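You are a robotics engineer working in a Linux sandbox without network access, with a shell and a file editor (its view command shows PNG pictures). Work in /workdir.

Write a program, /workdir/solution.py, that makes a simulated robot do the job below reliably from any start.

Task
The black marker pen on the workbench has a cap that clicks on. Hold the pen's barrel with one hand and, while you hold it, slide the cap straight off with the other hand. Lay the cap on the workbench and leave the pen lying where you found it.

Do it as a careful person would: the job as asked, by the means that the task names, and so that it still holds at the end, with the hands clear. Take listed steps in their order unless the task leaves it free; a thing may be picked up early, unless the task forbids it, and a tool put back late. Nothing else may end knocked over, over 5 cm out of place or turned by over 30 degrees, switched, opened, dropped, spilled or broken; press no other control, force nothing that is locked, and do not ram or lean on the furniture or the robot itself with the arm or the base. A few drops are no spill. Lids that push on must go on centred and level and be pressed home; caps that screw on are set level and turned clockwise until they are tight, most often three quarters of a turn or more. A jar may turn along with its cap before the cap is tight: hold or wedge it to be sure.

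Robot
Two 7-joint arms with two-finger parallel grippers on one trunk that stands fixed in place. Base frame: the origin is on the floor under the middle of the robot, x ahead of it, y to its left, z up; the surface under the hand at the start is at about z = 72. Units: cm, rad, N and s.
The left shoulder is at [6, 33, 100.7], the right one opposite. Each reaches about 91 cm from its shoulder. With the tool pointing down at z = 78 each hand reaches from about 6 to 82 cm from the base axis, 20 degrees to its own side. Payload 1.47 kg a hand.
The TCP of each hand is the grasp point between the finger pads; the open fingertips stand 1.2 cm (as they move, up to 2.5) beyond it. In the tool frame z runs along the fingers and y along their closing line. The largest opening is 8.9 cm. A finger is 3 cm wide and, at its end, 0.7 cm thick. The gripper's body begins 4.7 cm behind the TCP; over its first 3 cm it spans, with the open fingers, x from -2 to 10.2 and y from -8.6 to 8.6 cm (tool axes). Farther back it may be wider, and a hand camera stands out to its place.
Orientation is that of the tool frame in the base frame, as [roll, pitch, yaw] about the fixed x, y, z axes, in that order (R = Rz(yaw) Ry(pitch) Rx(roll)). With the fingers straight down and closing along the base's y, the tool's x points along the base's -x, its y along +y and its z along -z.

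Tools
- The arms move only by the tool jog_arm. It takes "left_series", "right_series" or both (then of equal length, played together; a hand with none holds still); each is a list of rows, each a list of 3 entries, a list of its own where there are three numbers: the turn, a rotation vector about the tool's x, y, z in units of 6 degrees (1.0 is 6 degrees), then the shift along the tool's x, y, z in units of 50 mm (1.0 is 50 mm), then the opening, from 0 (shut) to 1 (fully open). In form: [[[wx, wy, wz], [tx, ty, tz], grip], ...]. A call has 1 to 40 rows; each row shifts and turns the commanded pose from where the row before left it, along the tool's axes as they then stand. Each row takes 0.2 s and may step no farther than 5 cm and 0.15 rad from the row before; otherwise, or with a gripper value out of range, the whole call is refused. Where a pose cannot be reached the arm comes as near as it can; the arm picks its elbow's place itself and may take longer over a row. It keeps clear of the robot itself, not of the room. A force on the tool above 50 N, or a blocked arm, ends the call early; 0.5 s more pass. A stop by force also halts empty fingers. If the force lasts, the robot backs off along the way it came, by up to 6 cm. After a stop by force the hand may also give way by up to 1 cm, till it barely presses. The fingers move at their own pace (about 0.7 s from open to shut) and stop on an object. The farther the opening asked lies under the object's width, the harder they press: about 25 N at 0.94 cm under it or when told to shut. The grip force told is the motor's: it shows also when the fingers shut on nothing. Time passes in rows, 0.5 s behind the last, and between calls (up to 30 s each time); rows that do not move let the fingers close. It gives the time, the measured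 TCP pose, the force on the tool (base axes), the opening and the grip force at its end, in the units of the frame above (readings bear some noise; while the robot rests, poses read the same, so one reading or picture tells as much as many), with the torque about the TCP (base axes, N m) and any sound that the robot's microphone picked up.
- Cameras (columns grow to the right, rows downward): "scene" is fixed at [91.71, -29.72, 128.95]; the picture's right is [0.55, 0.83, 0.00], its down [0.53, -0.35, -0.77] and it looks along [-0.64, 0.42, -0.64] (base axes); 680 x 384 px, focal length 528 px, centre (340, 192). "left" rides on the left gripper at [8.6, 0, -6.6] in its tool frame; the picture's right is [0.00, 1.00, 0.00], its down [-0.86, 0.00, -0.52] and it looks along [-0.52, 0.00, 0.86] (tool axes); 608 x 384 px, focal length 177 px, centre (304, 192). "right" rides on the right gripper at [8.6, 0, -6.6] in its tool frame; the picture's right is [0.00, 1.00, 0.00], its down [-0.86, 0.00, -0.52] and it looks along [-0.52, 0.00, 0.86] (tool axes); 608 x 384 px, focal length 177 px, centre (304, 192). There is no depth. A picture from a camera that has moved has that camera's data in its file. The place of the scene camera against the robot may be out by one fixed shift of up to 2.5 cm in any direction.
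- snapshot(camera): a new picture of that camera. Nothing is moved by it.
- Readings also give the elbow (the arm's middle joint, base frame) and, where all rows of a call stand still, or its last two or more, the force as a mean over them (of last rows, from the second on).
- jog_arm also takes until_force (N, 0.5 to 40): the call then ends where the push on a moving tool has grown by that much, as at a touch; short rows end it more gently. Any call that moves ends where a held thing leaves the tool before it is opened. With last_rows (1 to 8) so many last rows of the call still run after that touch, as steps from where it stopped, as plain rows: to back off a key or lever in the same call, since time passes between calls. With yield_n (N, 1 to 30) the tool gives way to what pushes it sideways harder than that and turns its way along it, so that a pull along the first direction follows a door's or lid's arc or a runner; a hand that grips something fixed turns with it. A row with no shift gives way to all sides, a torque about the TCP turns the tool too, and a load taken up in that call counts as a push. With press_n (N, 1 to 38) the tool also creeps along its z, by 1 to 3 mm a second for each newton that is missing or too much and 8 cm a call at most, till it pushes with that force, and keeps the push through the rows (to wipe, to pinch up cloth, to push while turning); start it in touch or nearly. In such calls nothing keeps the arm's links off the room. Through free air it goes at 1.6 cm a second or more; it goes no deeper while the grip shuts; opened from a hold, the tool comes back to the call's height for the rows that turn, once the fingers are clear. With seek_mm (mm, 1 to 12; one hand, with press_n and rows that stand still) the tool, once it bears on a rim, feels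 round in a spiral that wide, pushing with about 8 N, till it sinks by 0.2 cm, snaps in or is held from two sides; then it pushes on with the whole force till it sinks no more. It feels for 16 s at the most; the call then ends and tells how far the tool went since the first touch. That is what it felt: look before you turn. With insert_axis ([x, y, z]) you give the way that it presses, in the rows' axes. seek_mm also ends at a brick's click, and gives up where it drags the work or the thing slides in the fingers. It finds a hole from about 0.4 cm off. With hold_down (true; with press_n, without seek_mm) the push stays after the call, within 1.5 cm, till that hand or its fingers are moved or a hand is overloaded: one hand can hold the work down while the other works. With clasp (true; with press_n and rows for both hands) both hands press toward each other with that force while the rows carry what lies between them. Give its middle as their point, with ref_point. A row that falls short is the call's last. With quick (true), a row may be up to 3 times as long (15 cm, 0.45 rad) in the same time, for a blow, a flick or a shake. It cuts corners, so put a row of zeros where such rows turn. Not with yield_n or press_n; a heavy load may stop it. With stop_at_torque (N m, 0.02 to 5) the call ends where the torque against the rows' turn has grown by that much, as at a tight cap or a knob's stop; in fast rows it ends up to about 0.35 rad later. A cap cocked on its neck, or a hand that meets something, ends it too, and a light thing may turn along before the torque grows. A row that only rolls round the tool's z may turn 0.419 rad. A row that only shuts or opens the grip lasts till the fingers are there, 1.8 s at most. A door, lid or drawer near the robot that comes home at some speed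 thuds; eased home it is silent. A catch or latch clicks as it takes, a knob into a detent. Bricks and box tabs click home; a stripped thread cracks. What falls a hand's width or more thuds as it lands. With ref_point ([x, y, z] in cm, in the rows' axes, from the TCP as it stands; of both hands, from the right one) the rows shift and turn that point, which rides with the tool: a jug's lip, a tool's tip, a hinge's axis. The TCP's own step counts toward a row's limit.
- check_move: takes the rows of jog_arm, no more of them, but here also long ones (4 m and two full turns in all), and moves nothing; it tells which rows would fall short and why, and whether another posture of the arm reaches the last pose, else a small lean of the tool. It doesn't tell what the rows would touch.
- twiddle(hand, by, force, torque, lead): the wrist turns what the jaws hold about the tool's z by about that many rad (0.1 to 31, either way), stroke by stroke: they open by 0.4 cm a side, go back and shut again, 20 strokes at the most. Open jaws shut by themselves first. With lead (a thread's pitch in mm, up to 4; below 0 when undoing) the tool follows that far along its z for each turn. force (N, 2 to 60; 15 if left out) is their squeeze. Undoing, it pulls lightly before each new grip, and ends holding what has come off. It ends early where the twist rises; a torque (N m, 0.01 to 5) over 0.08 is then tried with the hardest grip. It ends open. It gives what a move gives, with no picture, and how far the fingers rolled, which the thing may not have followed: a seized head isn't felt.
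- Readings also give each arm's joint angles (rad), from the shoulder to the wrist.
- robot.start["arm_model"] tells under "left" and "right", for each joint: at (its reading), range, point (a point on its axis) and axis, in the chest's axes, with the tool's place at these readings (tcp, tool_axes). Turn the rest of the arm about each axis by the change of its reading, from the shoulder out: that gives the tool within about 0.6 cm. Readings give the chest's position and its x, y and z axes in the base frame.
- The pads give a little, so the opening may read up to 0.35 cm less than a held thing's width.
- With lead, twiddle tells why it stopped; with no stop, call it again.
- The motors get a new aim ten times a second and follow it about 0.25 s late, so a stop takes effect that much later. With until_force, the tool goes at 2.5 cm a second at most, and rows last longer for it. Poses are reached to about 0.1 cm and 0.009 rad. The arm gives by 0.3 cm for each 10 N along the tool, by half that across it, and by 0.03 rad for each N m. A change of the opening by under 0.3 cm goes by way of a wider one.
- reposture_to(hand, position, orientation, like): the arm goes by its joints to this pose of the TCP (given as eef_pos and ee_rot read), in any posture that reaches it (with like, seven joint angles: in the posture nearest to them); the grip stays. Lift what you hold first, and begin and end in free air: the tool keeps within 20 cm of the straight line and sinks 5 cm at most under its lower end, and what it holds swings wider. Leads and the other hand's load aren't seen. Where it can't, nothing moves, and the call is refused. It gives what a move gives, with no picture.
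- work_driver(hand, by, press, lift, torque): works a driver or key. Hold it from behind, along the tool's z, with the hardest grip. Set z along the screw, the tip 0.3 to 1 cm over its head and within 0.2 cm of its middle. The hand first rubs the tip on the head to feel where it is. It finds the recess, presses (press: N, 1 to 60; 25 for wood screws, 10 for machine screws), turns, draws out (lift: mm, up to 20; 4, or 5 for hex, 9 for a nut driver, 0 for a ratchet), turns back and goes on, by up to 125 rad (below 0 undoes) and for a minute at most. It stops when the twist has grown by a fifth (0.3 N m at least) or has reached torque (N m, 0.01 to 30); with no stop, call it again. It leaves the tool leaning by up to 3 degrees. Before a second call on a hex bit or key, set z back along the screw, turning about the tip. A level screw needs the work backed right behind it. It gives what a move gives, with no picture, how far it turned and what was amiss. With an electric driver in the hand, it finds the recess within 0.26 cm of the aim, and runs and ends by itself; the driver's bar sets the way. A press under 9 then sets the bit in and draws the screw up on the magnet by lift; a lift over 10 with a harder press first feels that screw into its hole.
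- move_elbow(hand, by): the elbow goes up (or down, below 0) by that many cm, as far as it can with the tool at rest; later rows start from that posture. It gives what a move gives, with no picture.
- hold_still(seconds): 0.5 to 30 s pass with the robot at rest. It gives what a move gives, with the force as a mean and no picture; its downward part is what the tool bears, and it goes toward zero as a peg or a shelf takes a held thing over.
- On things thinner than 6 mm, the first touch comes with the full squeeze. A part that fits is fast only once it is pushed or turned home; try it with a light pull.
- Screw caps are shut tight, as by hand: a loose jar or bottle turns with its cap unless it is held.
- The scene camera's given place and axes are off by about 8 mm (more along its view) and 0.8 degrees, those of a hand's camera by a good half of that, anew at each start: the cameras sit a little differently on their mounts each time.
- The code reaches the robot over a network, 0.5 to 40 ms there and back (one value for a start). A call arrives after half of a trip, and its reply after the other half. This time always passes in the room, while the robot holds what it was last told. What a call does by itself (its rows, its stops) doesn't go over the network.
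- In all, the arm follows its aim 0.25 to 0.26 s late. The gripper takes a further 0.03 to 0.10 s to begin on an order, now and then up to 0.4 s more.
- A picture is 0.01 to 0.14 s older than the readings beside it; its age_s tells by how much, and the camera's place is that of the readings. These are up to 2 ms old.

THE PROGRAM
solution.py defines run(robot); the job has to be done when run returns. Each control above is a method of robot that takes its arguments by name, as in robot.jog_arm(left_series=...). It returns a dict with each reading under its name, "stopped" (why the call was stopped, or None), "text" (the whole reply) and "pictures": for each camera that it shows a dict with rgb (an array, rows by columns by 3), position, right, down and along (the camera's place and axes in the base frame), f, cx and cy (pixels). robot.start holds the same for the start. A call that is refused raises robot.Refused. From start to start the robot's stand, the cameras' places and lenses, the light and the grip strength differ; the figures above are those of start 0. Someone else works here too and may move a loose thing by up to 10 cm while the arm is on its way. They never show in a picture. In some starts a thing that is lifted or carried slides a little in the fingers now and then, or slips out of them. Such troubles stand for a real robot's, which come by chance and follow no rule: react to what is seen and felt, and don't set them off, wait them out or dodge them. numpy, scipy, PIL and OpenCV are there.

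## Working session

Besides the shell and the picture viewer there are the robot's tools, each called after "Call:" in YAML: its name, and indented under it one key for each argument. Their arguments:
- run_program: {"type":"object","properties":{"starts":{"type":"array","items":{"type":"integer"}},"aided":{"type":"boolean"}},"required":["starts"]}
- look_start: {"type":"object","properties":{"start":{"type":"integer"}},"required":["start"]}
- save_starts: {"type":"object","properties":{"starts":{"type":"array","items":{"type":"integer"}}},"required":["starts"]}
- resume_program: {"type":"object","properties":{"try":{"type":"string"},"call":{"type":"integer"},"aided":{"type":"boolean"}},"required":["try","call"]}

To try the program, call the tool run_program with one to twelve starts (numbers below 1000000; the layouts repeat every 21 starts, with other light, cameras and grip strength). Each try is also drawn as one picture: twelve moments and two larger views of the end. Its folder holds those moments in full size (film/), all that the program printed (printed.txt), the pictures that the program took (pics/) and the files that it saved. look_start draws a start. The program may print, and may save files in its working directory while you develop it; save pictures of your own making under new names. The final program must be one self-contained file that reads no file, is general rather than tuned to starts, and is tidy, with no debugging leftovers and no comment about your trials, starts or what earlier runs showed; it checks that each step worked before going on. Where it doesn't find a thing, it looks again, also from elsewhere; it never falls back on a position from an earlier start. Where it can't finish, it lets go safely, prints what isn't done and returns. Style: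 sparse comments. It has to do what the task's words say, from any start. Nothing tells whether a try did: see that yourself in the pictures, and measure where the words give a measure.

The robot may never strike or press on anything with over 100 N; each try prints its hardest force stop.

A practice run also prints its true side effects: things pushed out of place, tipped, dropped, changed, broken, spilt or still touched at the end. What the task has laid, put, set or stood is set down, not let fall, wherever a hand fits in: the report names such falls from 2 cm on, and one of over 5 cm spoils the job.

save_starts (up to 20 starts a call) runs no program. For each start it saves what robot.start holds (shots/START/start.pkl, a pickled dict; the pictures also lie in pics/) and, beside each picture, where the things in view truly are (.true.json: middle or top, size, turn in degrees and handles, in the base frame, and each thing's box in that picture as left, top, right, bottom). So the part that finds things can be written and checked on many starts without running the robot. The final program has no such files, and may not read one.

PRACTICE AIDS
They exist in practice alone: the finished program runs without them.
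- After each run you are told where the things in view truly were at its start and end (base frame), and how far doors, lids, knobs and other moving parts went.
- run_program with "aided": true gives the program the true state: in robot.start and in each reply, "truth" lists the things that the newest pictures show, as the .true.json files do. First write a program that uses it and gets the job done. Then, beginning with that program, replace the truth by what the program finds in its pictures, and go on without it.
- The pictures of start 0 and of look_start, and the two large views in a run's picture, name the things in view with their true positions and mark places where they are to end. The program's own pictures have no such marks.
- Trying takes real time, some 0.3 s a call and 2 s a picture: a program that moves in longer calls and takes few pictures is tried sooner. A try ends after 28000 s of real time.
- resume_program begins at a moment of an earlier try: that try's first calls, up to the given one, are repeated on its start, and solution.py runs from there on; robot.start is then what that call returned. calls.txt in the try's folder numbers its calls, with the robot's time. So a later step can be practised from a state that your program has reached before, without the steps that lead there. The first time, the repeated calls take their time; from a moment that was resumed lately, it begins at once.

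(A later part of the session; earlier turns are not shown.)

View /workdir/runs/004_start7/film.png

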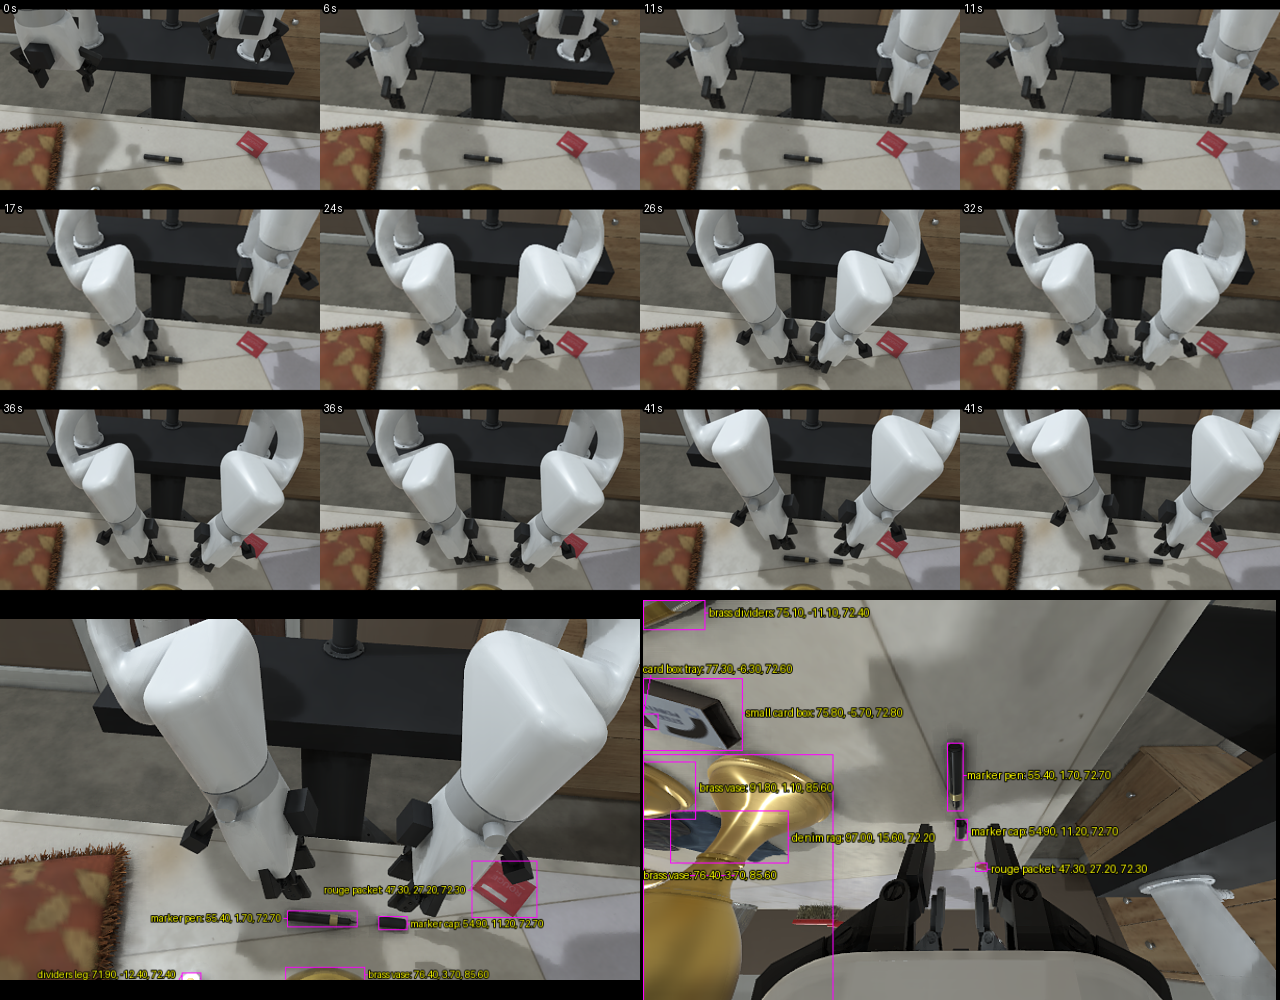

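```bash
cd /workdir; python - <<'E'
import pickle,numpy as np,cv2
d='runs/004_start7/'
ims={}
for n in ['r0','r1','r2','l0','l1','s1','l2','l3','r3','s3','l4','r4','s4']:
    r=pickle.load(open(d+n+'.pkl','rb'))
    c=list(r['pictures'].values())[0]
    ims[n]=c['rgb']
    print(n,[{k:v for k,v in t.items() if k!='size'} for t in r['truth'] if 'marker' in t['name']])
def crop(n):
    im=ims[n]
    im=im[40:340,154:454] if n[0]!='s' else im[184:384,260:460]
    im=cv2.resize(im,(480,480),interpolation=cv2.INTER_CUBIC);cv2.putText(im,n,(5,25),0,0.9,(255,0,0),2);return im
L=[['r0','r1','r2','r3'],['l0','l1','l2','l3'],['s1','s3','r4','l4']]
cv2.imwrite('dev/t.png',np.vstack([np.hstack([crop(n) for n in l]) for l in L])[:,:,::-1])
E
```

```text
r0 [{'name': 'marker pen', 'centre': [55.1, 1.7, 72.8], 'yaw': 0.0, 'tilt': 89, 'foot_top_z': [71.7, 73.8]}, {'name': 'marker cap', 'centre': [55.1, 5.6, 72.8], 'yaw': 0.0, 'tilt': 90, 'foot_top_z': [71.6, 73.9]}]
r1 [{'name': 'marker pen', 'centre': [55.1, 1.7, 72.8], 'yaw': 0.0, 'tilt': 89, 'foot_top_z': [71.7, 73.8]}, {'name': 'marker cap', 'centre': [55.1, 5.6, 72.8], 'yaw': 0.0, 'tilt': 90, 'foot_top_z': [71.6, 73.9]}]
r2 [{'name': 'marker pen', 'centre': [55.0, 1.7, 72.8], 'yaw': 0.0, 'tilt': 90, 'foot_top_z': [71.9, 73.8]}, {'name': 'marker cap', 'centre': [55.0, 5.7, 72.8], 'yaw': 0.0, 'tilt': 90, 'foot_top_z': [71.7, 73.9]}]
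l0 [{'name': 'marker pen', 'centre': [55.0, 1.7, 72.8], 'yaw': 0.0, 'tilt': 90, 'foot_top_z': [71.9, 73.8]}, {'name': 'marker cap', 'centre': [55.0, 5.6, 72.8], 'yaw': 0.0, 'tilt': 90, 'foot_top_z': [71.7, 73.9]}]
l1 [{'name': 'marker pen', 'centre': [55.0, 1.7, 72.8], 'yaw': 1.0, 'tilt': 90, 'foot_top_z': [71.9, 73.8]}, {'name': 'marker cap', 'centre': [55.0, 5.7, 72.8], 'yaw': 0.0, 'tilt': 90, 'foot_top_z': [71.7, 73.9]}]
s1 [{'name': 'marker pen', 'centre': [55.0, 1.7, 72.8], 'yaw': 1.0, 'tilt': 90, 'foot_top_z': [71.9, 73.8]}, {'name': 'marker cap', 'centre': [55.0, 5.7, 72.8], 'yaw': 0.0, 'tilt': 90, 'foot_top_z': [71.7, 73.9]}]
l2 [{'name': 'marker pen', 'centre': [55.0, 1.7, 72.8], 'yaw': 0.0, 'tilt': 90, 'foot_top_z': [71.9, 73.8]}, {'name': 'marker cap', 'centre': [55.0, 5.7, 72.8], 'yaw': 0.0, 'tilt': 90, 'foot_top_z': [71.7, 73.9]}]
l3 [{'name': 'marker pen', 'centre': [55.0, 1.7, 72.8], 'yaw': 1.0, 'tilt': 90, 'foot_top_z': [71.9, 73.8]}, {'name': 'marker cap', 'centre': [54.9, 11.2, 72.8], 'yaw': 0.0, 'tilt': 90, 'foot_top_z': [71.7, 73.9]}]
r3 [{'name': 'marker pen', 'centre': [55.0, 1.7, 72.8], 'yaw': 1.0, 'tilt': 90, 'foot_top_z': [71.9, 73.8]}, {'name': 'marker cap', 'centre': [54.9, 11.2, 72.8], 'yaw': 0.0, 'tilt': 90, 'foot_top_z': [71.7, 73.9]}]
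s3 [{'name': 'marker pen', 'centre': [55.0, 1.7, 72.8], 'yaw': 1.0, 'tilt': 90, 'foot_top_z': [71.9, 73.8]}, {'name': 'marker cap', 'centre': [54.9, 11.2, 72.8], 'yaw': 0.0, 'tilt': 90, 'foot_top_z': [71.7, 73.9]}]
l4 [{'name': 'marker pen', 'centre': [55.4, 1.7, 72.7], 'yaw': 179.0, 'tilt': 90, 'foot_top_z': [71.8, 73.7]}, {'name': 'marker cap', 'centre': [54.9, 11.2, 72.7], 'yaw': -1.0, 'tilt': 90, 'foot_top_z': [71.6, 73.9]}]
r4 [{'name': 'marker pen', 'centre': [55.4, 1.7, 72.7], 'yaw': 179.0, 'tilt': 90, 'foot_top_z': [71.8, 73.7]}, {'name': 'marker cap', 'centre': [54.9, 11.2, 72.7], 'yaw': -1.0, 'tilt': 90, 'foot_top_z': [71.6, 73.9]}]
s4 [{'name': 'marker pen', 'centre': [55.4, 1.7, 72.7], 'yaw': 179.0, 'tilt': 90, 'foot_top_z': [71.8, 73.7]}, {'name': 'marker cap', 'centre': [54.9, 11.2, 72.7], 'yaw': -1.0, 'tilt': 90, 'foot_top_z': [71.6, 73.9]}]
```

View /workdir/dev/t.png

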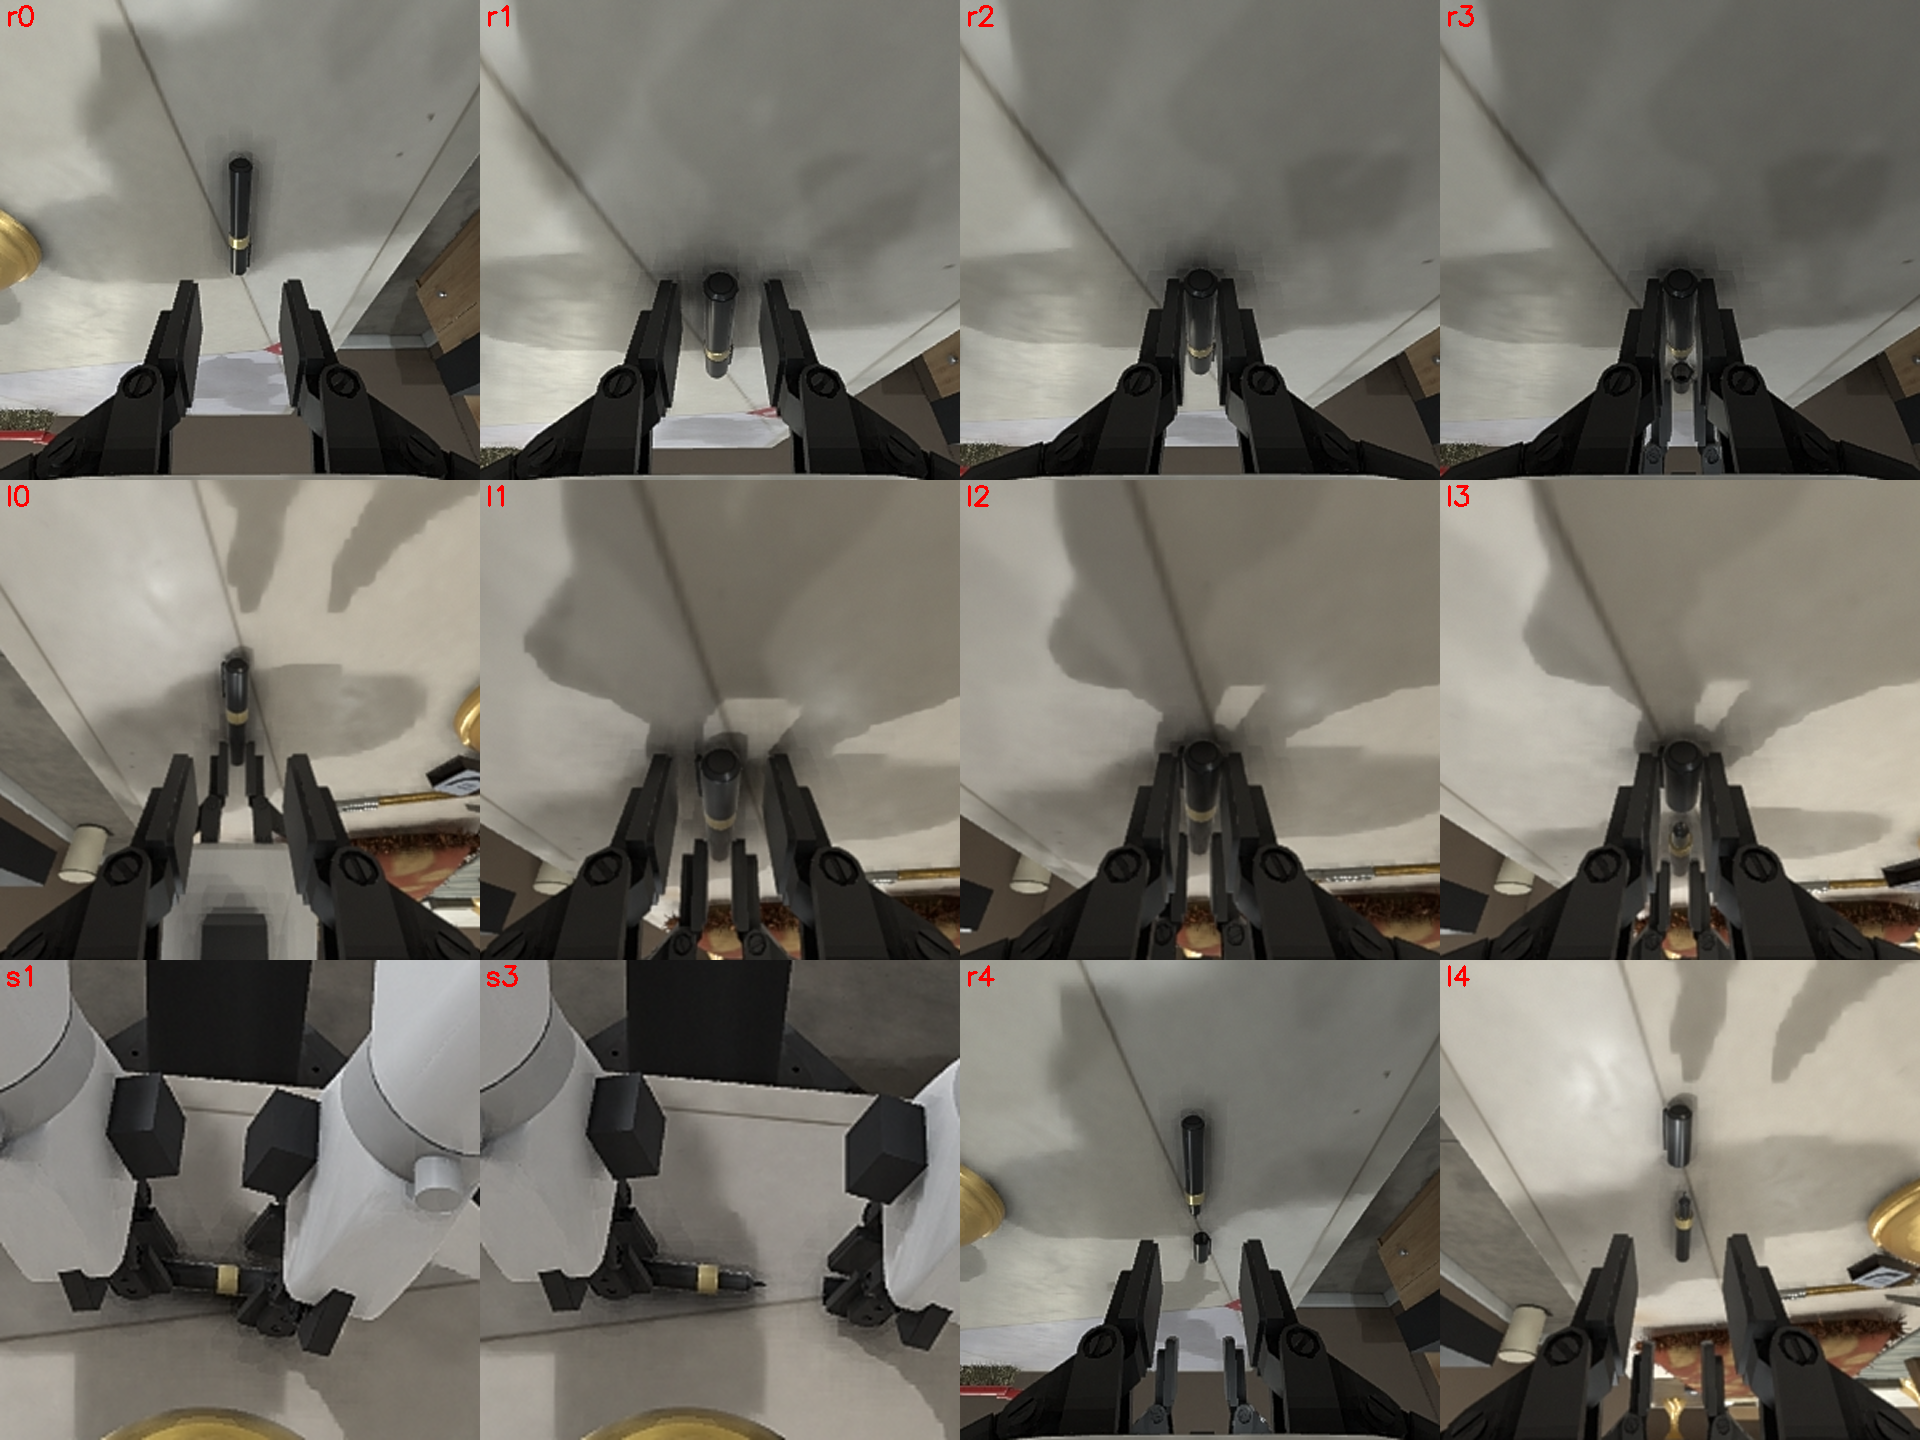

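```bash
cd /workdir; cat > dev/vision.py <<'E'
from dataclasses import dataclass

import cv2
import numpy as np
from scipy import ndimage

UP = np.array([0.0, 0.0, 1.0])

RADIUS = 0.8
BARREL = 6.35  # from the middle of the gold band to the barrel's end
CAPPED = 4.05  # from the middle of the gold band to the end of a seated cap
BAND = 0.9
CAP = 3.6


def unit(v):
    return v / np.linalg.norm(v)


@dataclass
class Pen:
    band: np.ndarray
    axis: np.ndarray  # toward the nib
    back: float
    front: float
    score: float


def sample(pic, points):
    """Colours seen at base-frame points; NaN outside the picture."""
    d = points - pic["position"]
    depth = np.maximum(d @ pic["along"], 1e-3)
    u = pic["cx"] - 0.5 + pic["f"] * (d @ pic["right"]) / depth
    v = pic["cy"] - 0.5 + pic["f"] * (d @ pic["down"]) / depth
    rgb = np.asarray(pic["rgb"], np.float32) + 4
    seen = (u >= 0) & (v >= 0) & (u <= rgb.shape[1] - 1) & (v <= rgb.shape[0] - 1)
    u, v = (np.where(seen, w, 0).astype(np.float32) for w in (u, v))
    return cv2.remap(rgb, u, v, cv2.INTER_LINEAR), seen


def dark_rods(pic, z, cell=0.125):
    """Middle, direction and length of each dark, slim patch lying at height z."""
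    x, y = np.meshgrid(np.arange(25, 90, cell), np.arange(-45, 45, cell), indexing="ij")
    rgb, seen = sample(pic, np.dstack([x, y, np.full_like(x, z)]))
    grey = cv2.GaussianBlur(rgb.mean(2), (0, 0), 1)
    grey[~seen] = 1

    def disc(cm):
        return cv2.getStructuringElement(cv2.MORPH_ELLIPSE, (int(cm / cell) | 1,) * 2)

    ratio = grey / cv2.morphologyEx(grey, cv2.MORPH_CLOSE, disc(4.5))
    rods = []
    for level in (0.4, 0.55, 0.7):
        mask = cv2.morphologyEx(((ratio < level) & seen).astype(np.uint8), cv2.MORPH_CLOSE, disc(1.0))
        labels, _ = ndimage.label(cv2.morphologyEx(mask, cv2.MORPH_OPEN, disc(0.6)))
        for n, box in enumerate(ndimage.find_objects(labels), 1):
            inside = labels[box] == n
            xy = np.c_[x[box][inside], y[box][inside]]
            if len(xy) * cell**2 < 2.5:
                continue
            spread, axes = np.linalg.eigh(np.cov(xy.T))
            width, length = np.sqrt(12 * spread)
            if 0.7 < width < 3.5 and 2.5 < length < 17:
                rods.append((np.r_[xy.mean(0), z], np.r_[axes[:, 1], 0], length))
    return rods


def strip(pic, origin, axis, s, t):
    """The picture straightened along a line: rows at s along it, columns at t across the line of sight."""
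    side = unit(np.cross(axis, origin - pic["position"]))
    rgb, seen = sample(pic, origin + s[:, None, None] * axis + t[None, :, None] * side)
    return rgb, seen.all(1), side


def slant(pic, point, axis):
    """How far along the axis the pen's near surface seems shifted in this picture."""
    d = point - pic["position"]
    return RADIUS * (d @ axis) / np.linalg.norm(np.cross(d, axis))


def centre_line(pic, origin, axis, stations):
    """Shift a rough line to the middle between the pen's two outlines."""
    t = np.arange(-2.0, 2.001, 0.05)
    gap = round(RADIUS / 0.05)
    for _ in range(3):
        s = (stations[:, None] + np.linspace(-0.3, 0.3, 7)).ravel()
        rgb, _, side = strip(pic, origin, axis, s, t)
        grey = np.log(rgb.mean(2)).reshape(len(stations), 7, -1).mean(1)
        edge = ndimage.gaussian_filter1d(grey, 2.5, axis=1, order=1)
        paired = np.sqrt(np.clip(-edge[:, :-2 * gap], 0, None) * np.clip(edge[:, 2 * gap:], 0, None))
        offset, weight = t[gap:-gap][paired.argmax(1)], paired.max(1) + 1e-6
        w = weight
        for _ in range(4):
            slope, shift = np.polyfit(stations, offset, 1, w=w)
            w = weight / (1 + ((offset - shift - slope * stations) / 0.1) ** 2)
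        across = np.cross(UP, axis)
        across /= across @ side
        origin, axis = origin + shift * across, unit(axis + np.clip(slope, -0.3, 0.3) * across)
    return origin, axis


def profile(pic, origin, axis, s):
    """Darkness and yellowness along a line, against the bench on both sides of it."""
    t = np.arange(-2.0, 2.001, 0.1)
    rgb, seen, _ = strip(pic, origin, axis, s, t)
    grey = rgb.mean(2)
    bench = np.maximum(grey[:, t < -1.4].mean(1), grey[:, t > 1.4].mean(1))
    dark = 1 - np.percentile(grey[:, abs(t) < 0.65], 30, axis=1) / bench
    tint = np.log(rgb[..., :2].mean(2) + 20) - np.log(rgb[..., 2] + 20)
    yellow = tint[:, abs(t) < 0.55].mean(1) - np.median(tint[:, abs(t) > 1.4])
    return np.where(seen, dark, 0), np.where(seen, yellow, 0)


def measure_pen(pic, origin, axis, stations):
    """The pen near a rough line, by its gold band and the black on both sides of it, or None."""
    origin, axis = centre_line(pic, origin, axis, stations)
    ds = 0.05
    s = np.arange(-18, 18, ds)
    dark, yellow = profile(pic, origin, axis, s)

    def mean(signal, shift, size):
        return np.roll(ndimage.uniform_filter1d(signal, round(size / ds)), -round(shift / ds))

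    flanks = np.minimum(mean(dark, -1.3, 1.0), mean(dark, 1.3, 1.0))
    glint = mean(yellow - 0.5 * dark, 0, BAND)
    glint -= np.maximum(mean(yellow - 0.5 * dark, -1.3, 1.0), mean(yellow - 0.5 * dark, 1.3, 1.0))
    merit = np.where((flanks > 0.3) & (s > stations[0] - 3) & (s < stations[-1] + 3), glint, 0)
    k = merit.argmax()
    if merit[k] < 0.12:
        return None
    at = s[k] - slant(pic, origin + s[k] * axis, axis)
    reach = []
    for way in (-1, 1):
        run = np.arange(k + way * round(1.0 / ds), 0 if way < 0 else len(s), way)
        level = 0.55 * np.median(dark[run[:20]])
        ends = run[dark[run] < level]
        if not len(ends):
            return None
        end = s[ends[0]]
        reach.append(abs(end - at) - 0.8 * abs(slant(pic, origin + end * axis, axis)))
    return origin + at * axis, axis, reach, merit[k], flanks[k], mean(yellow,0,BAND)[k]
E
cat > dev/tv.py <<'E'
import sys,pickle,json,time;sys.path.insert(0,'dev')
from vision import *
np.set_printoptions(precision=2,suppress=True,linewidth=200)
for i in range(40):
    s=pickle.load(open(f'shots/{i}/start.pkl','rb'))
    T={t['name']:t for t in json.load(open(f'shots/{i}/pics/000_left.true.json'))['things']}
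    band=np.array(T['marker cap']['centre'])-[0,2.25,0]
    for c in ('left','right','scene'):
        pic=s['pictures'][c];t0=time.time()
        rods=dark_rods(pic,72.8);res=[]
        for o,a,L in rods:
            h=max(L/2-0.8,0.8)
            m=measure_pen(pic,o,a,np.linspace(-h,h,9))
            if m: res.append(m)
        good=[m for m in res if np.linalg.norm(m[0]-band)<4]
        bad=[m for m in res if np.linalg.norm(m[0]-band)>=4]
        g=max(good,key=lambda m:m[3]) if good else None
        print(i,c,len(rods),len(good),len(bad),'%.2fs'%(time.time()-t0),*( (g[0][:2]-band[:2],'%.1f'%np.degrees(np.arctan(g[1][0]/g[1][1])),np.sort(g[2]),np.array(g[3:])) if g else ('NONE',)),[ (np.sort(m[2]),np.array(m[3:])) for m in bad if 4.5<max(m[2])<8 and 1<min(m[2])<5.5][:1])
E
python dev/tv.py | sed 's/array//g'
```

```text
0 left 16 3 0 0.17s [0.52 0.4 ] 1.5 [4.08 6.06] [0.35 0.65 0.12] []
0 right 16 3 2 0.14s [0.13 0.02] -2.1 [4.06 5.97] [0.4  0.77 0.19] []
0 scene 17 4 2 0.14s [-0.12  0.47] 1.8 [4.04 6.14] [0.47 0.76 0.24] []
1 left 17 3 1 0.14s [-1.01  0.68] 3.2 [4.3  6.02] [0.39 0.58 0.14] []
1 right 27 4 1 0.18s [-0.2  -0.64] 2.8 [4.07 6.52] [0.58 0.68 0.21] []
1 scene 10 4 0 0.11s [-2.49 -0.49] -0.0 [4.39 6.7 ] [0.71 0.72 0.26] []
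2 left 17 3 0 0.13s [-0.63 -0.35] 1.4 [4.1  6.08] [0.34 0.57 0.06] []
2 right 18 4 2 0.14s [ 0.79 -1.24] 1.2 [4.12 5.81] [0.4  0.78 0.16] []
2 scene 23 5 1 0.16s [-1.32  0.27] 1.1 [4.17 6.28] [0.44 0.77 0.21] []
3 left 32 5 1 0.20s [-0.46  0.32] 2.3 [4.4  6.02] [0.38 0.65 0.15] []
3 right 22 5 1 0.16s [ 0.34 -1.36] 1.4 [4.06 5.8 ] [0.47 0.74 0.21] []
3 scene 14 3 2 0.12s [-0.34 -0.63] -1.2 [6.3  6.72] [0.48 0.77 0.29] [(([2.68, 4.9 ]), ([0.29, 0.45, 0.55], dtype=float32))]
4 left 17 4 0 0.14s [ 0.27 -0.17] -2.1 [4.49 6.35] [0.45 0.53 0.15] []
4 right 20 4 2 0.15s [-0.55  0.07] 0.2 [4.08 6.07] [0.57 0.71 0.19] []
4 scene 16 3 2 0.13s [-1.25 -0.41] 3.2 [4.61 6.34] [0.61 0.62 0.16] [(([2.11, 7.06]), ([0.17, 0.31, 0.53], dtype=float32))]
5 left 25 3 0 0.17s [ 0.15 -0.59] 2.4 [4.64 6.32] [0.52 0.55 0.12] []
5 right 24 4 2 0.17s [-0.45  0.22] 0.2 [4.08 6.16] [0.43 0.73 0.21] []
5 scene 14 4 0 0.12s [-1.37 -0.2 ] 0.6 [4.48 6.56] [0.52 0.7  0.22] []
6 left 25 5 2 0.17s [-0.01  0.05] 0.6 [4.24 6.26] [0.62 0.64 0.2 ] []
6 right 29 5 0 0.18s [-0.25 -0.32] 0.6 [4.15 6.26] [0.55 0.72 0.22] []
6 scene 10 4 0 0.11s [0.49 0.86] 1.3 [4.23 6.41] [0.57 0.7  0.27] []
7 left 23 4 0 0.16s [-0.18 -0.24] -0.4 [4.45 6.35] [0.44 0.54 0.12] []
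7 right 24 5 4 0.16s [ 0.04 -0.62] 0.5 [4.13 5.9 ] [0.49 0.75 0.2 ] []
7 scene 17 4 1 0.13s [-2.41 -2.66] 1.2 [4.21 6.45] [0.55 0.72 0.27] []
8 left 30 4 3 0.18s [-0.17  0.68] 0.9 [4.04 6.12] [0.41 0.62 0.11] []
8 right 22 5 1 0.15s [-0.15 -0.63] -0.1 [3.99 5.91] [0.51 0.75 0.21] []
8 scene 14 4 1 0.12s [-2.75 -2.58] 3.1 [4.59 6.6 ] [0.48 0.73 0.19] [(([2.44, 5.79]), ([0.17, 0.43, 0.49], dtype=float32))]
9 left 19 4 0 0.14s [-0.23 -0.14] 0.5 [4.43 6.35] [0.38 0.62 0.13] []
9 right 25 4 3 0.17s [ 0.49 -0.73] -0.1 [4.04 5.97] [0.45 0.8  0.2 ] []
9 scene 10 4 1 0.10s [-0.49  1.25] 9.2 [4.13 5.99] [0.52 0.75 0.26] [(([2.78, 5.64]), ([0.25, 0.48, 0.48], dtype=float32))]
10 left 16 3 0 0.12s [-0.44  0.38] 0.9 [4.56 6.06] [0.4  0.52 0.13] []
10 right 24 5 1 0.16s [-0.5  -0.65] 1.2 [3.99 5.98] [0.43 0.72 0.16] []
10 scene 15 4 1 0.12s [ 0.94 -0.85] 0.3 [4.36 6.43] [0.5  0.76 0.18] []
11 left 28 4 2 0.17s [0.35 0.28] -1.7 [4.43 6.35] [0.48 0.49 0.17] [(([2.91, 4.65]), ([ 0.14,  0.47, -0.08], dtype=float32))]
11 right 25 5 2 0.16s [-0.15 -0.25] -0.1 [4.08 5.97] [0.43 0.73 0.21] []
11 scene 11 4 2 0.11s [-2.09 -0.12] -0.1 [4.31 6.38] [0.57 0.67 0.2 ] [(([1.39, 5.1 ]), ([0.13, 0.33, 0.56], dtype=float32))]
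12 left 17 4 0 0.13s [-0.9   0.53] 1.9 [4.33 6.2 ] [0.53 0.7  0.14] []
12 right 20 4 0 0.14s [-0.71 -0.08] -0.1 [4.03 6.07] [0.43 0.76 0.17] []
12 scene 14 3 0 0.12s [-0.76 -1.7 ] 0.2 [4.05 6.37] [0.45 0.77 0.2 ] []
13 left 27 5 2 0.17s [0.51 0.48] 1.2 [4.39 6.22] [0.35 0.72 0.1 ] []
13 right 25 5 0 0.16s [ 0.36 -0.66] 1.4 [4.11 5.92] [0.43 0.75 0.21] []
13 scene 11 3 0 0.11s [-0.75  1.68] -0.5 [4.32 6.38] [0.47 0.76 0.23] []
14 left 22 4 0 0.15s [-0.83 -0.39] 0.7 [4.24 6.35] [0.59 0.65 0.22] []
14 right 27 5 0 0.17s [ 0.43 -0.65] 3.0 [4.22 6.12] [0.5  0.69 0.2 ] []
14 scene 19 4 1 0.14s [-1.16  0.36] -1.1 [4.21 6.23] [0.6  0.71 0.28] [(([3.32, 4.76]), ([0.34, 0.4 , 0.53], dtype=float32))]
15 left 22 3 0 0.15s [ 0.53 -1.04] 1.4 [4.64 6.34] [0.4  0.57 0.12] []
15 right 21 5 1 0.15s [-0.21 -1.35] 0.9 [3.97 5.88] [0.46 0.74 0.22] [(([1.28, 6.82]), ([0.15, 0.4 , 0.13], dtype=float32))]
15 scene 16 4 2 0.13s [-1.62 -0.34] 1.3 [4.2  6.46] [0.53 0.76 0.28] []
16 left 21 4 2 0.15s [-0.37  0.04] 0.3 [4.48 6.24] [0.46 0.65 0.16] [(([1.81, 5.54]), ([0.14, 0.55, 0.02], dtype=float32))]
16 right 19 4 2 0.14s [-0.32  0.46] 0.2 [4.21 6.1 ] [0.5  0.76 0.22] []
16 scene 18 4 3 0.14s [-1.3  0.6] 1.8 [4.43 6.46] [0.3  0.71 0.19] [(([5.05, 5.74]), ([0.28, 0.4 , 0.16], dtype=float32))]
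17 left 19 4 0 0.14s [-0.28 -0.14] 1.4 [4.26 6.36] [0.56 0.59 0.2 ] []
17 right 22 4 1 0.16s [-0.59 -0.76] -0.1 [4.01 6.02] [0.43 0.77 0.19] []
17 scene 11 5 2 0.11s [-0.5   0.24] 0.4 [4.31 6.51] [0.61 0.72 0.26] [(([4.12, 5.27]), ([0.23, 0.68, 0.03], dtype=float32))]
18 left 30 4 2 0.19s [0.25 0.59] 0.7 [4.12 6.31] [0.37 0.69 0.05] []
18 right 20 5 0 0.15s [-0.55 -0.3 ] 0.4 [4.11 6.11] [0.44 0.75 0.15] []
18 scene 22 5 4 0.16s [-1.47  0.46] 3.3 [4.18 6.44] [0.53 0.67 0.22] [(([5.2, 7.8]), ([ 0.32,  0.68, -0.01], dtype=float32))]
19 left 18 3 0 0.14s [-0.21  0.31] 0.7 [4.34 6.12] [0.43 0.55 0.14] []
19 right 20 5 2 0.15s [-0.37 -0.21] 1.6 [4.24 6.16] [0.52 0.71 0.18] []
19 scene 19 4 2 0.14s [-2.29 -1.45] 2.9 [4.48 6.57] [0.5  0.75 0.21] []
20 left 18 4 0 0.14s [ 0.5  -0.01] 0.8 [4.5  6.27] [0.48 0.57 0.19] []
20 right 16 5 2 0.13s [-0.91 -0.22] 2.0 [4.13 6.31] [0.55 0.72 0.22] []
20 scene 17 4 0 0.14s [-0.36 -0.44] 10.3 [4.24 4.89] [0.49 0.76 0.23] []
21 left 21 5 0 0.15s [0.06 0.04] 0.8 [4.5  6.29] [0.43 0.68 0.12] []
21 right 15 5 0 0.12s [ 0.2  -0.44] -0.2 [4.06 5.91] [0.43 0.71 0.2 ] []
21 scene 18 4 4 0.14s [-1.1   0.47] 3.0 [4.57 6.31] [0.48 0.64 0.14] []
22 left 36 4 4 0.21s [0.56 0.92] 0.6 [4.13 6.03] [0.44 0.61 0.15] [(([2.39, 6.46]), ([ 0.28,  0.78, -0.04], dtype=float32))]
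22 right 19 4 0 0.14s [ 0.21 -0.5 ] 1.4 [4.25 6.01] [0.46 0.74 0.21] []
22 scene 20 4 1 0.14s [-0.86  1.38] 2.1 [4.32 6.63] [0.59 0.75 0.27] []
23 left 20 6 0 0.14s [-0.1   0.18] -0.9 [4.64 6.32] [0.46 0.56 0.15] []
23 right 22 5 1 0.15s [-0.29  0.39] 0.1 [4.26 6.33] [0.5  0.74 0.24] []
23 scene 17 4 0 0.13s [-1.2  -0.27] 1.0 [4.35 6.4 ] [0.45 0.76 0.21] []
24 left 18 4 2 0.13s [-0.13 -0.32] 0.8 [4.21 6.26] [0.46 0.6  0.17] [(([2.64, 5.2 ]), ([0.15, 0.44, 0.38], dtype=float32))]
24 right 27 4 1 0.16s [-0.19 -0.29] 9.4 [4.13 6.09] [0.35 0.79 0.18] []
24 scene 9 4 0 0.09s [0.26 2.62] -1.9 [4.4  6.72] [0.54 0.71 0.22] []
25 left 21 3 0 0.14s [-0.31  0.45] -0.0 [4.32 6.38] [0.57 0.61 0.16] []
25 right 25 5 0 0.16s [-0.13 -0.02] 0.9 [4.06 6.  ] [0.53 0.72 0.17] []
25 scene 24 3 3 0.15s [-1.49 -0.27] -0.1 [4.11 6.41] [0.6  0.67 0.12] []
26 left 23 3 0 0.15s [0.71 0.19] 1.1 [4.61 6.15] [0.4  0.55 0.08] []
26 right 18 5 0 0.13s [-0.08  0.3 ] 0.4 [4.09 6.19] [0.47 0.73 0.22] []
26 scene 15 3 2 0.11s [-2.76  1.76] 2.7 [2.9 6.3] [0.39 0.75 0.26] [(([1.01, 7.02]), ([0.22, 0.36, 0.25], dtype=float32))]
27 left 29 5 3 0.17s [0.   0.43] -0.0 [4.07 6.25] [0.43 0.7  0.09] []
27 right 19 5 0 0.13s [ 0.19 -0.39] 1.8 [4.13 5.99] [0.42 0.72 0.12] []
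27 scene 20 5 3 0.13s [-0.4  2.4] 1.7 [4.18 6.35] [0.51 0.75 0.2 ] [(([3.97, 5.12]), ([0.22, 0.4 , 0.24], dtype=float32))]
28 left 23 3 0 0.14s [0.02 1.06] 1.8 [4.3  6.13] [0.53 0.6  0.21] []
28 right 23 4 1 0.15s [-0.23  0.2 ] 1.4 [4.16 6.11] [0.54 0.72 0.21] []
28 scene 8 5 0 0.09s [-0.77  1.  ] 0.6 [4.3  6.44] [0.6  0.69 0.27] []
29 left 22 4 1 0.14s [-0.11  0.22] -3.6 [4.62 6.23] [0.34 0.39 0.1 ] [(([3.58, 4.88]), ([ 0.16,  0.61, -0.  ], dtype=float32))]
29 right 26 5 2 0.16s [ 0.09 -0.43] 2.1 [4.23 6.18] [0.52 0.73 0.18] []
29 scene 10 3 0 0.09s [-1.56 -0.31] 4.0 [3.04 4.57] [0.54 0.73 0.24] []
30 left 23 6 1 0.14s [ 0.68 -0.  ] 2.0 [4.28 6.27] [0.57 0.68 0.19] []
30 right 19 5 0 0.13s [ 0.2  -0.61] 1.3 [4.16 5.92] [0.48 0.71 0.15] []
30 scene 23 3 4 0.15s [-0.22 -1.33] 0.5 [4.44 6.38] [0.42 0.73 0.17] [(([3.06, 4.82]), ([0.38, 0.31, 0.21], dtype=float32))]
31 left 23 5 0 0.15s [0.03 0.47] 1.3 [4.35 6.12] [0.51 0.67 0.16] []
31 right 20 4 1 0.14s [ 0.02 -1.42] -0.1 [4.02 5.82] [0.4  0.68 0.16] []
31 scene 16 4 1 0.13s [-1.98 -0.14] 1.0 [4.28 6.58] [0.57 0.7  0.27] []
32 left 21 4 1 0.16s [-0.08 -0.06] 1.0 [4.48 6.16] [0.48 0.62 0.17] []
32 right 16 5 4 0.14s [-0.1  -0.12] 1.6 [4.14 6.11] [0.47 0.76 0.22] []
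32 scene 17 4 1 0.14s [2.76 0.37] 2.1 [4.26 6.23] [0.5  0.77 0.22] []
33 left 28 4 2 0.19s [0.43 0.11] -0.3 [4.38 6.1 ] [0.38 0.59 0.11] [(([2.32, 6.78]), ([0.18, 0.5 , 0.3 ], dtype=float32))]
33 right 21 5 1 0.15s [-0.16  0.44] 0.6 [4.14 6.17] [0.42 0.68 0.2 ] []
33 scene 11 4 1 0.11s [1.06 0.34] 15.1 [3.41 5.55] [0.52 0.78 0.23] [(([2.73, 4.9 ]), ([0.33, 0.55, 0.5 ], dtype=float32))]
34 left 21 2 2 0.15s [-0.03 -0.68] 3.0 [4.48 6.12] [0.39 0.51 0.12] [(([3.35, 5.14]), ([ 0.13,  0.66, -0.02], dtype=float32))]
34 right 23 4 2 0.16s [ 0.35 -0.19] 0.8 [4.1  6.05] [0.55 0.75 0.19] []
34 scene 9 4 0 0.10s [-0.91  2.44] 0.4 [4.34 6.52] [0.46 0.77 0.21] []
35 left 30 4 0 0.18s [ 0.19 -0.41] -0.3 [4.22 6.28] [0.29 0.62 0.05] []
35 right 19 4 0 0.14s [0.   0.19] 0.9 [4.21 6.09] [0.46 0.77 0.22] []
35 scene 20 5 5 0.14s [-0.94  1.  ] 0.9 [4.34 6.41] [0.45 0.79 0.18] [(([4.43, 5.73]), ([0.18, 0.37, 0.47], dtype=float32))]
36 left 13 3 0 0.11s [-0.23  0.36] 3.0 [4.43 6.09] [0.37 0.53 0.12] []
36 right 20 5 0 0.14s [ 0.29 -0.45] 0.7 [4.07 5.92] [0.43 0.74 0.16] []
36 scene 18 5 4 0.13s [-0.74 -0.37] 3.3 [4.55 6.46] [0.6  0.7  0.25] [(([3.1 , 7.93]), ([ 0.13,  0.64, -0.05], dtype=float32))]
37 left 29 2 2 0.18s [ 0.44 -0.56] 2.0 [4.41 6.08] [0.39 0.6  0.13] []
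37 right 24 4 0 0.16s [-0.39 -0.11] 0.9 [4.16 6.04] [0.51 0.77 0.19] []
37 scene 15 4 3 0.12s [-1.77  2.19] 10.2 [4.04 5.25] [0.55 0.75 0.24] [(([1.03, 5.2 ]), ([0.22, 0.3 , 0.45], dtype=float32))]
38 left 27 4 1 0.17s [-0.23  0.16] -2.5 [4.16 6.33] [0.46 0.62 0.12] []
38 right 25 4 1 0.16s [-0.22 -0.01] 0.1 [4.11 6.11] [0.45 0.74 0.22] []
38 scene 8 5 0 0.09s [-0.86 -1.28] 1.1 [4.21 6.44] [0.63 0.67 0.28] []
39 left 23 3 2 0.15s [0.55 0.45] 2.9 [4.26 6.21] [0.53 0.62 0.21] [(([2.11, 4.89]), ([0.3 , 0.45, 0.38], dtype=float32))]
39 right 27 4 2 0.17s [-0.46  0.75] -0.2 [3.98 6.12] [0.46 0.77 0.2 ] []
39 scene 16 4 4 0.12s [-2.03  0.95] 1.5 [4.51 6.32] [0.59 0.66 0.22] [(([2.71, 4.91]), ([0.36, 0.6 , 0.15], dtype=float32))]
```

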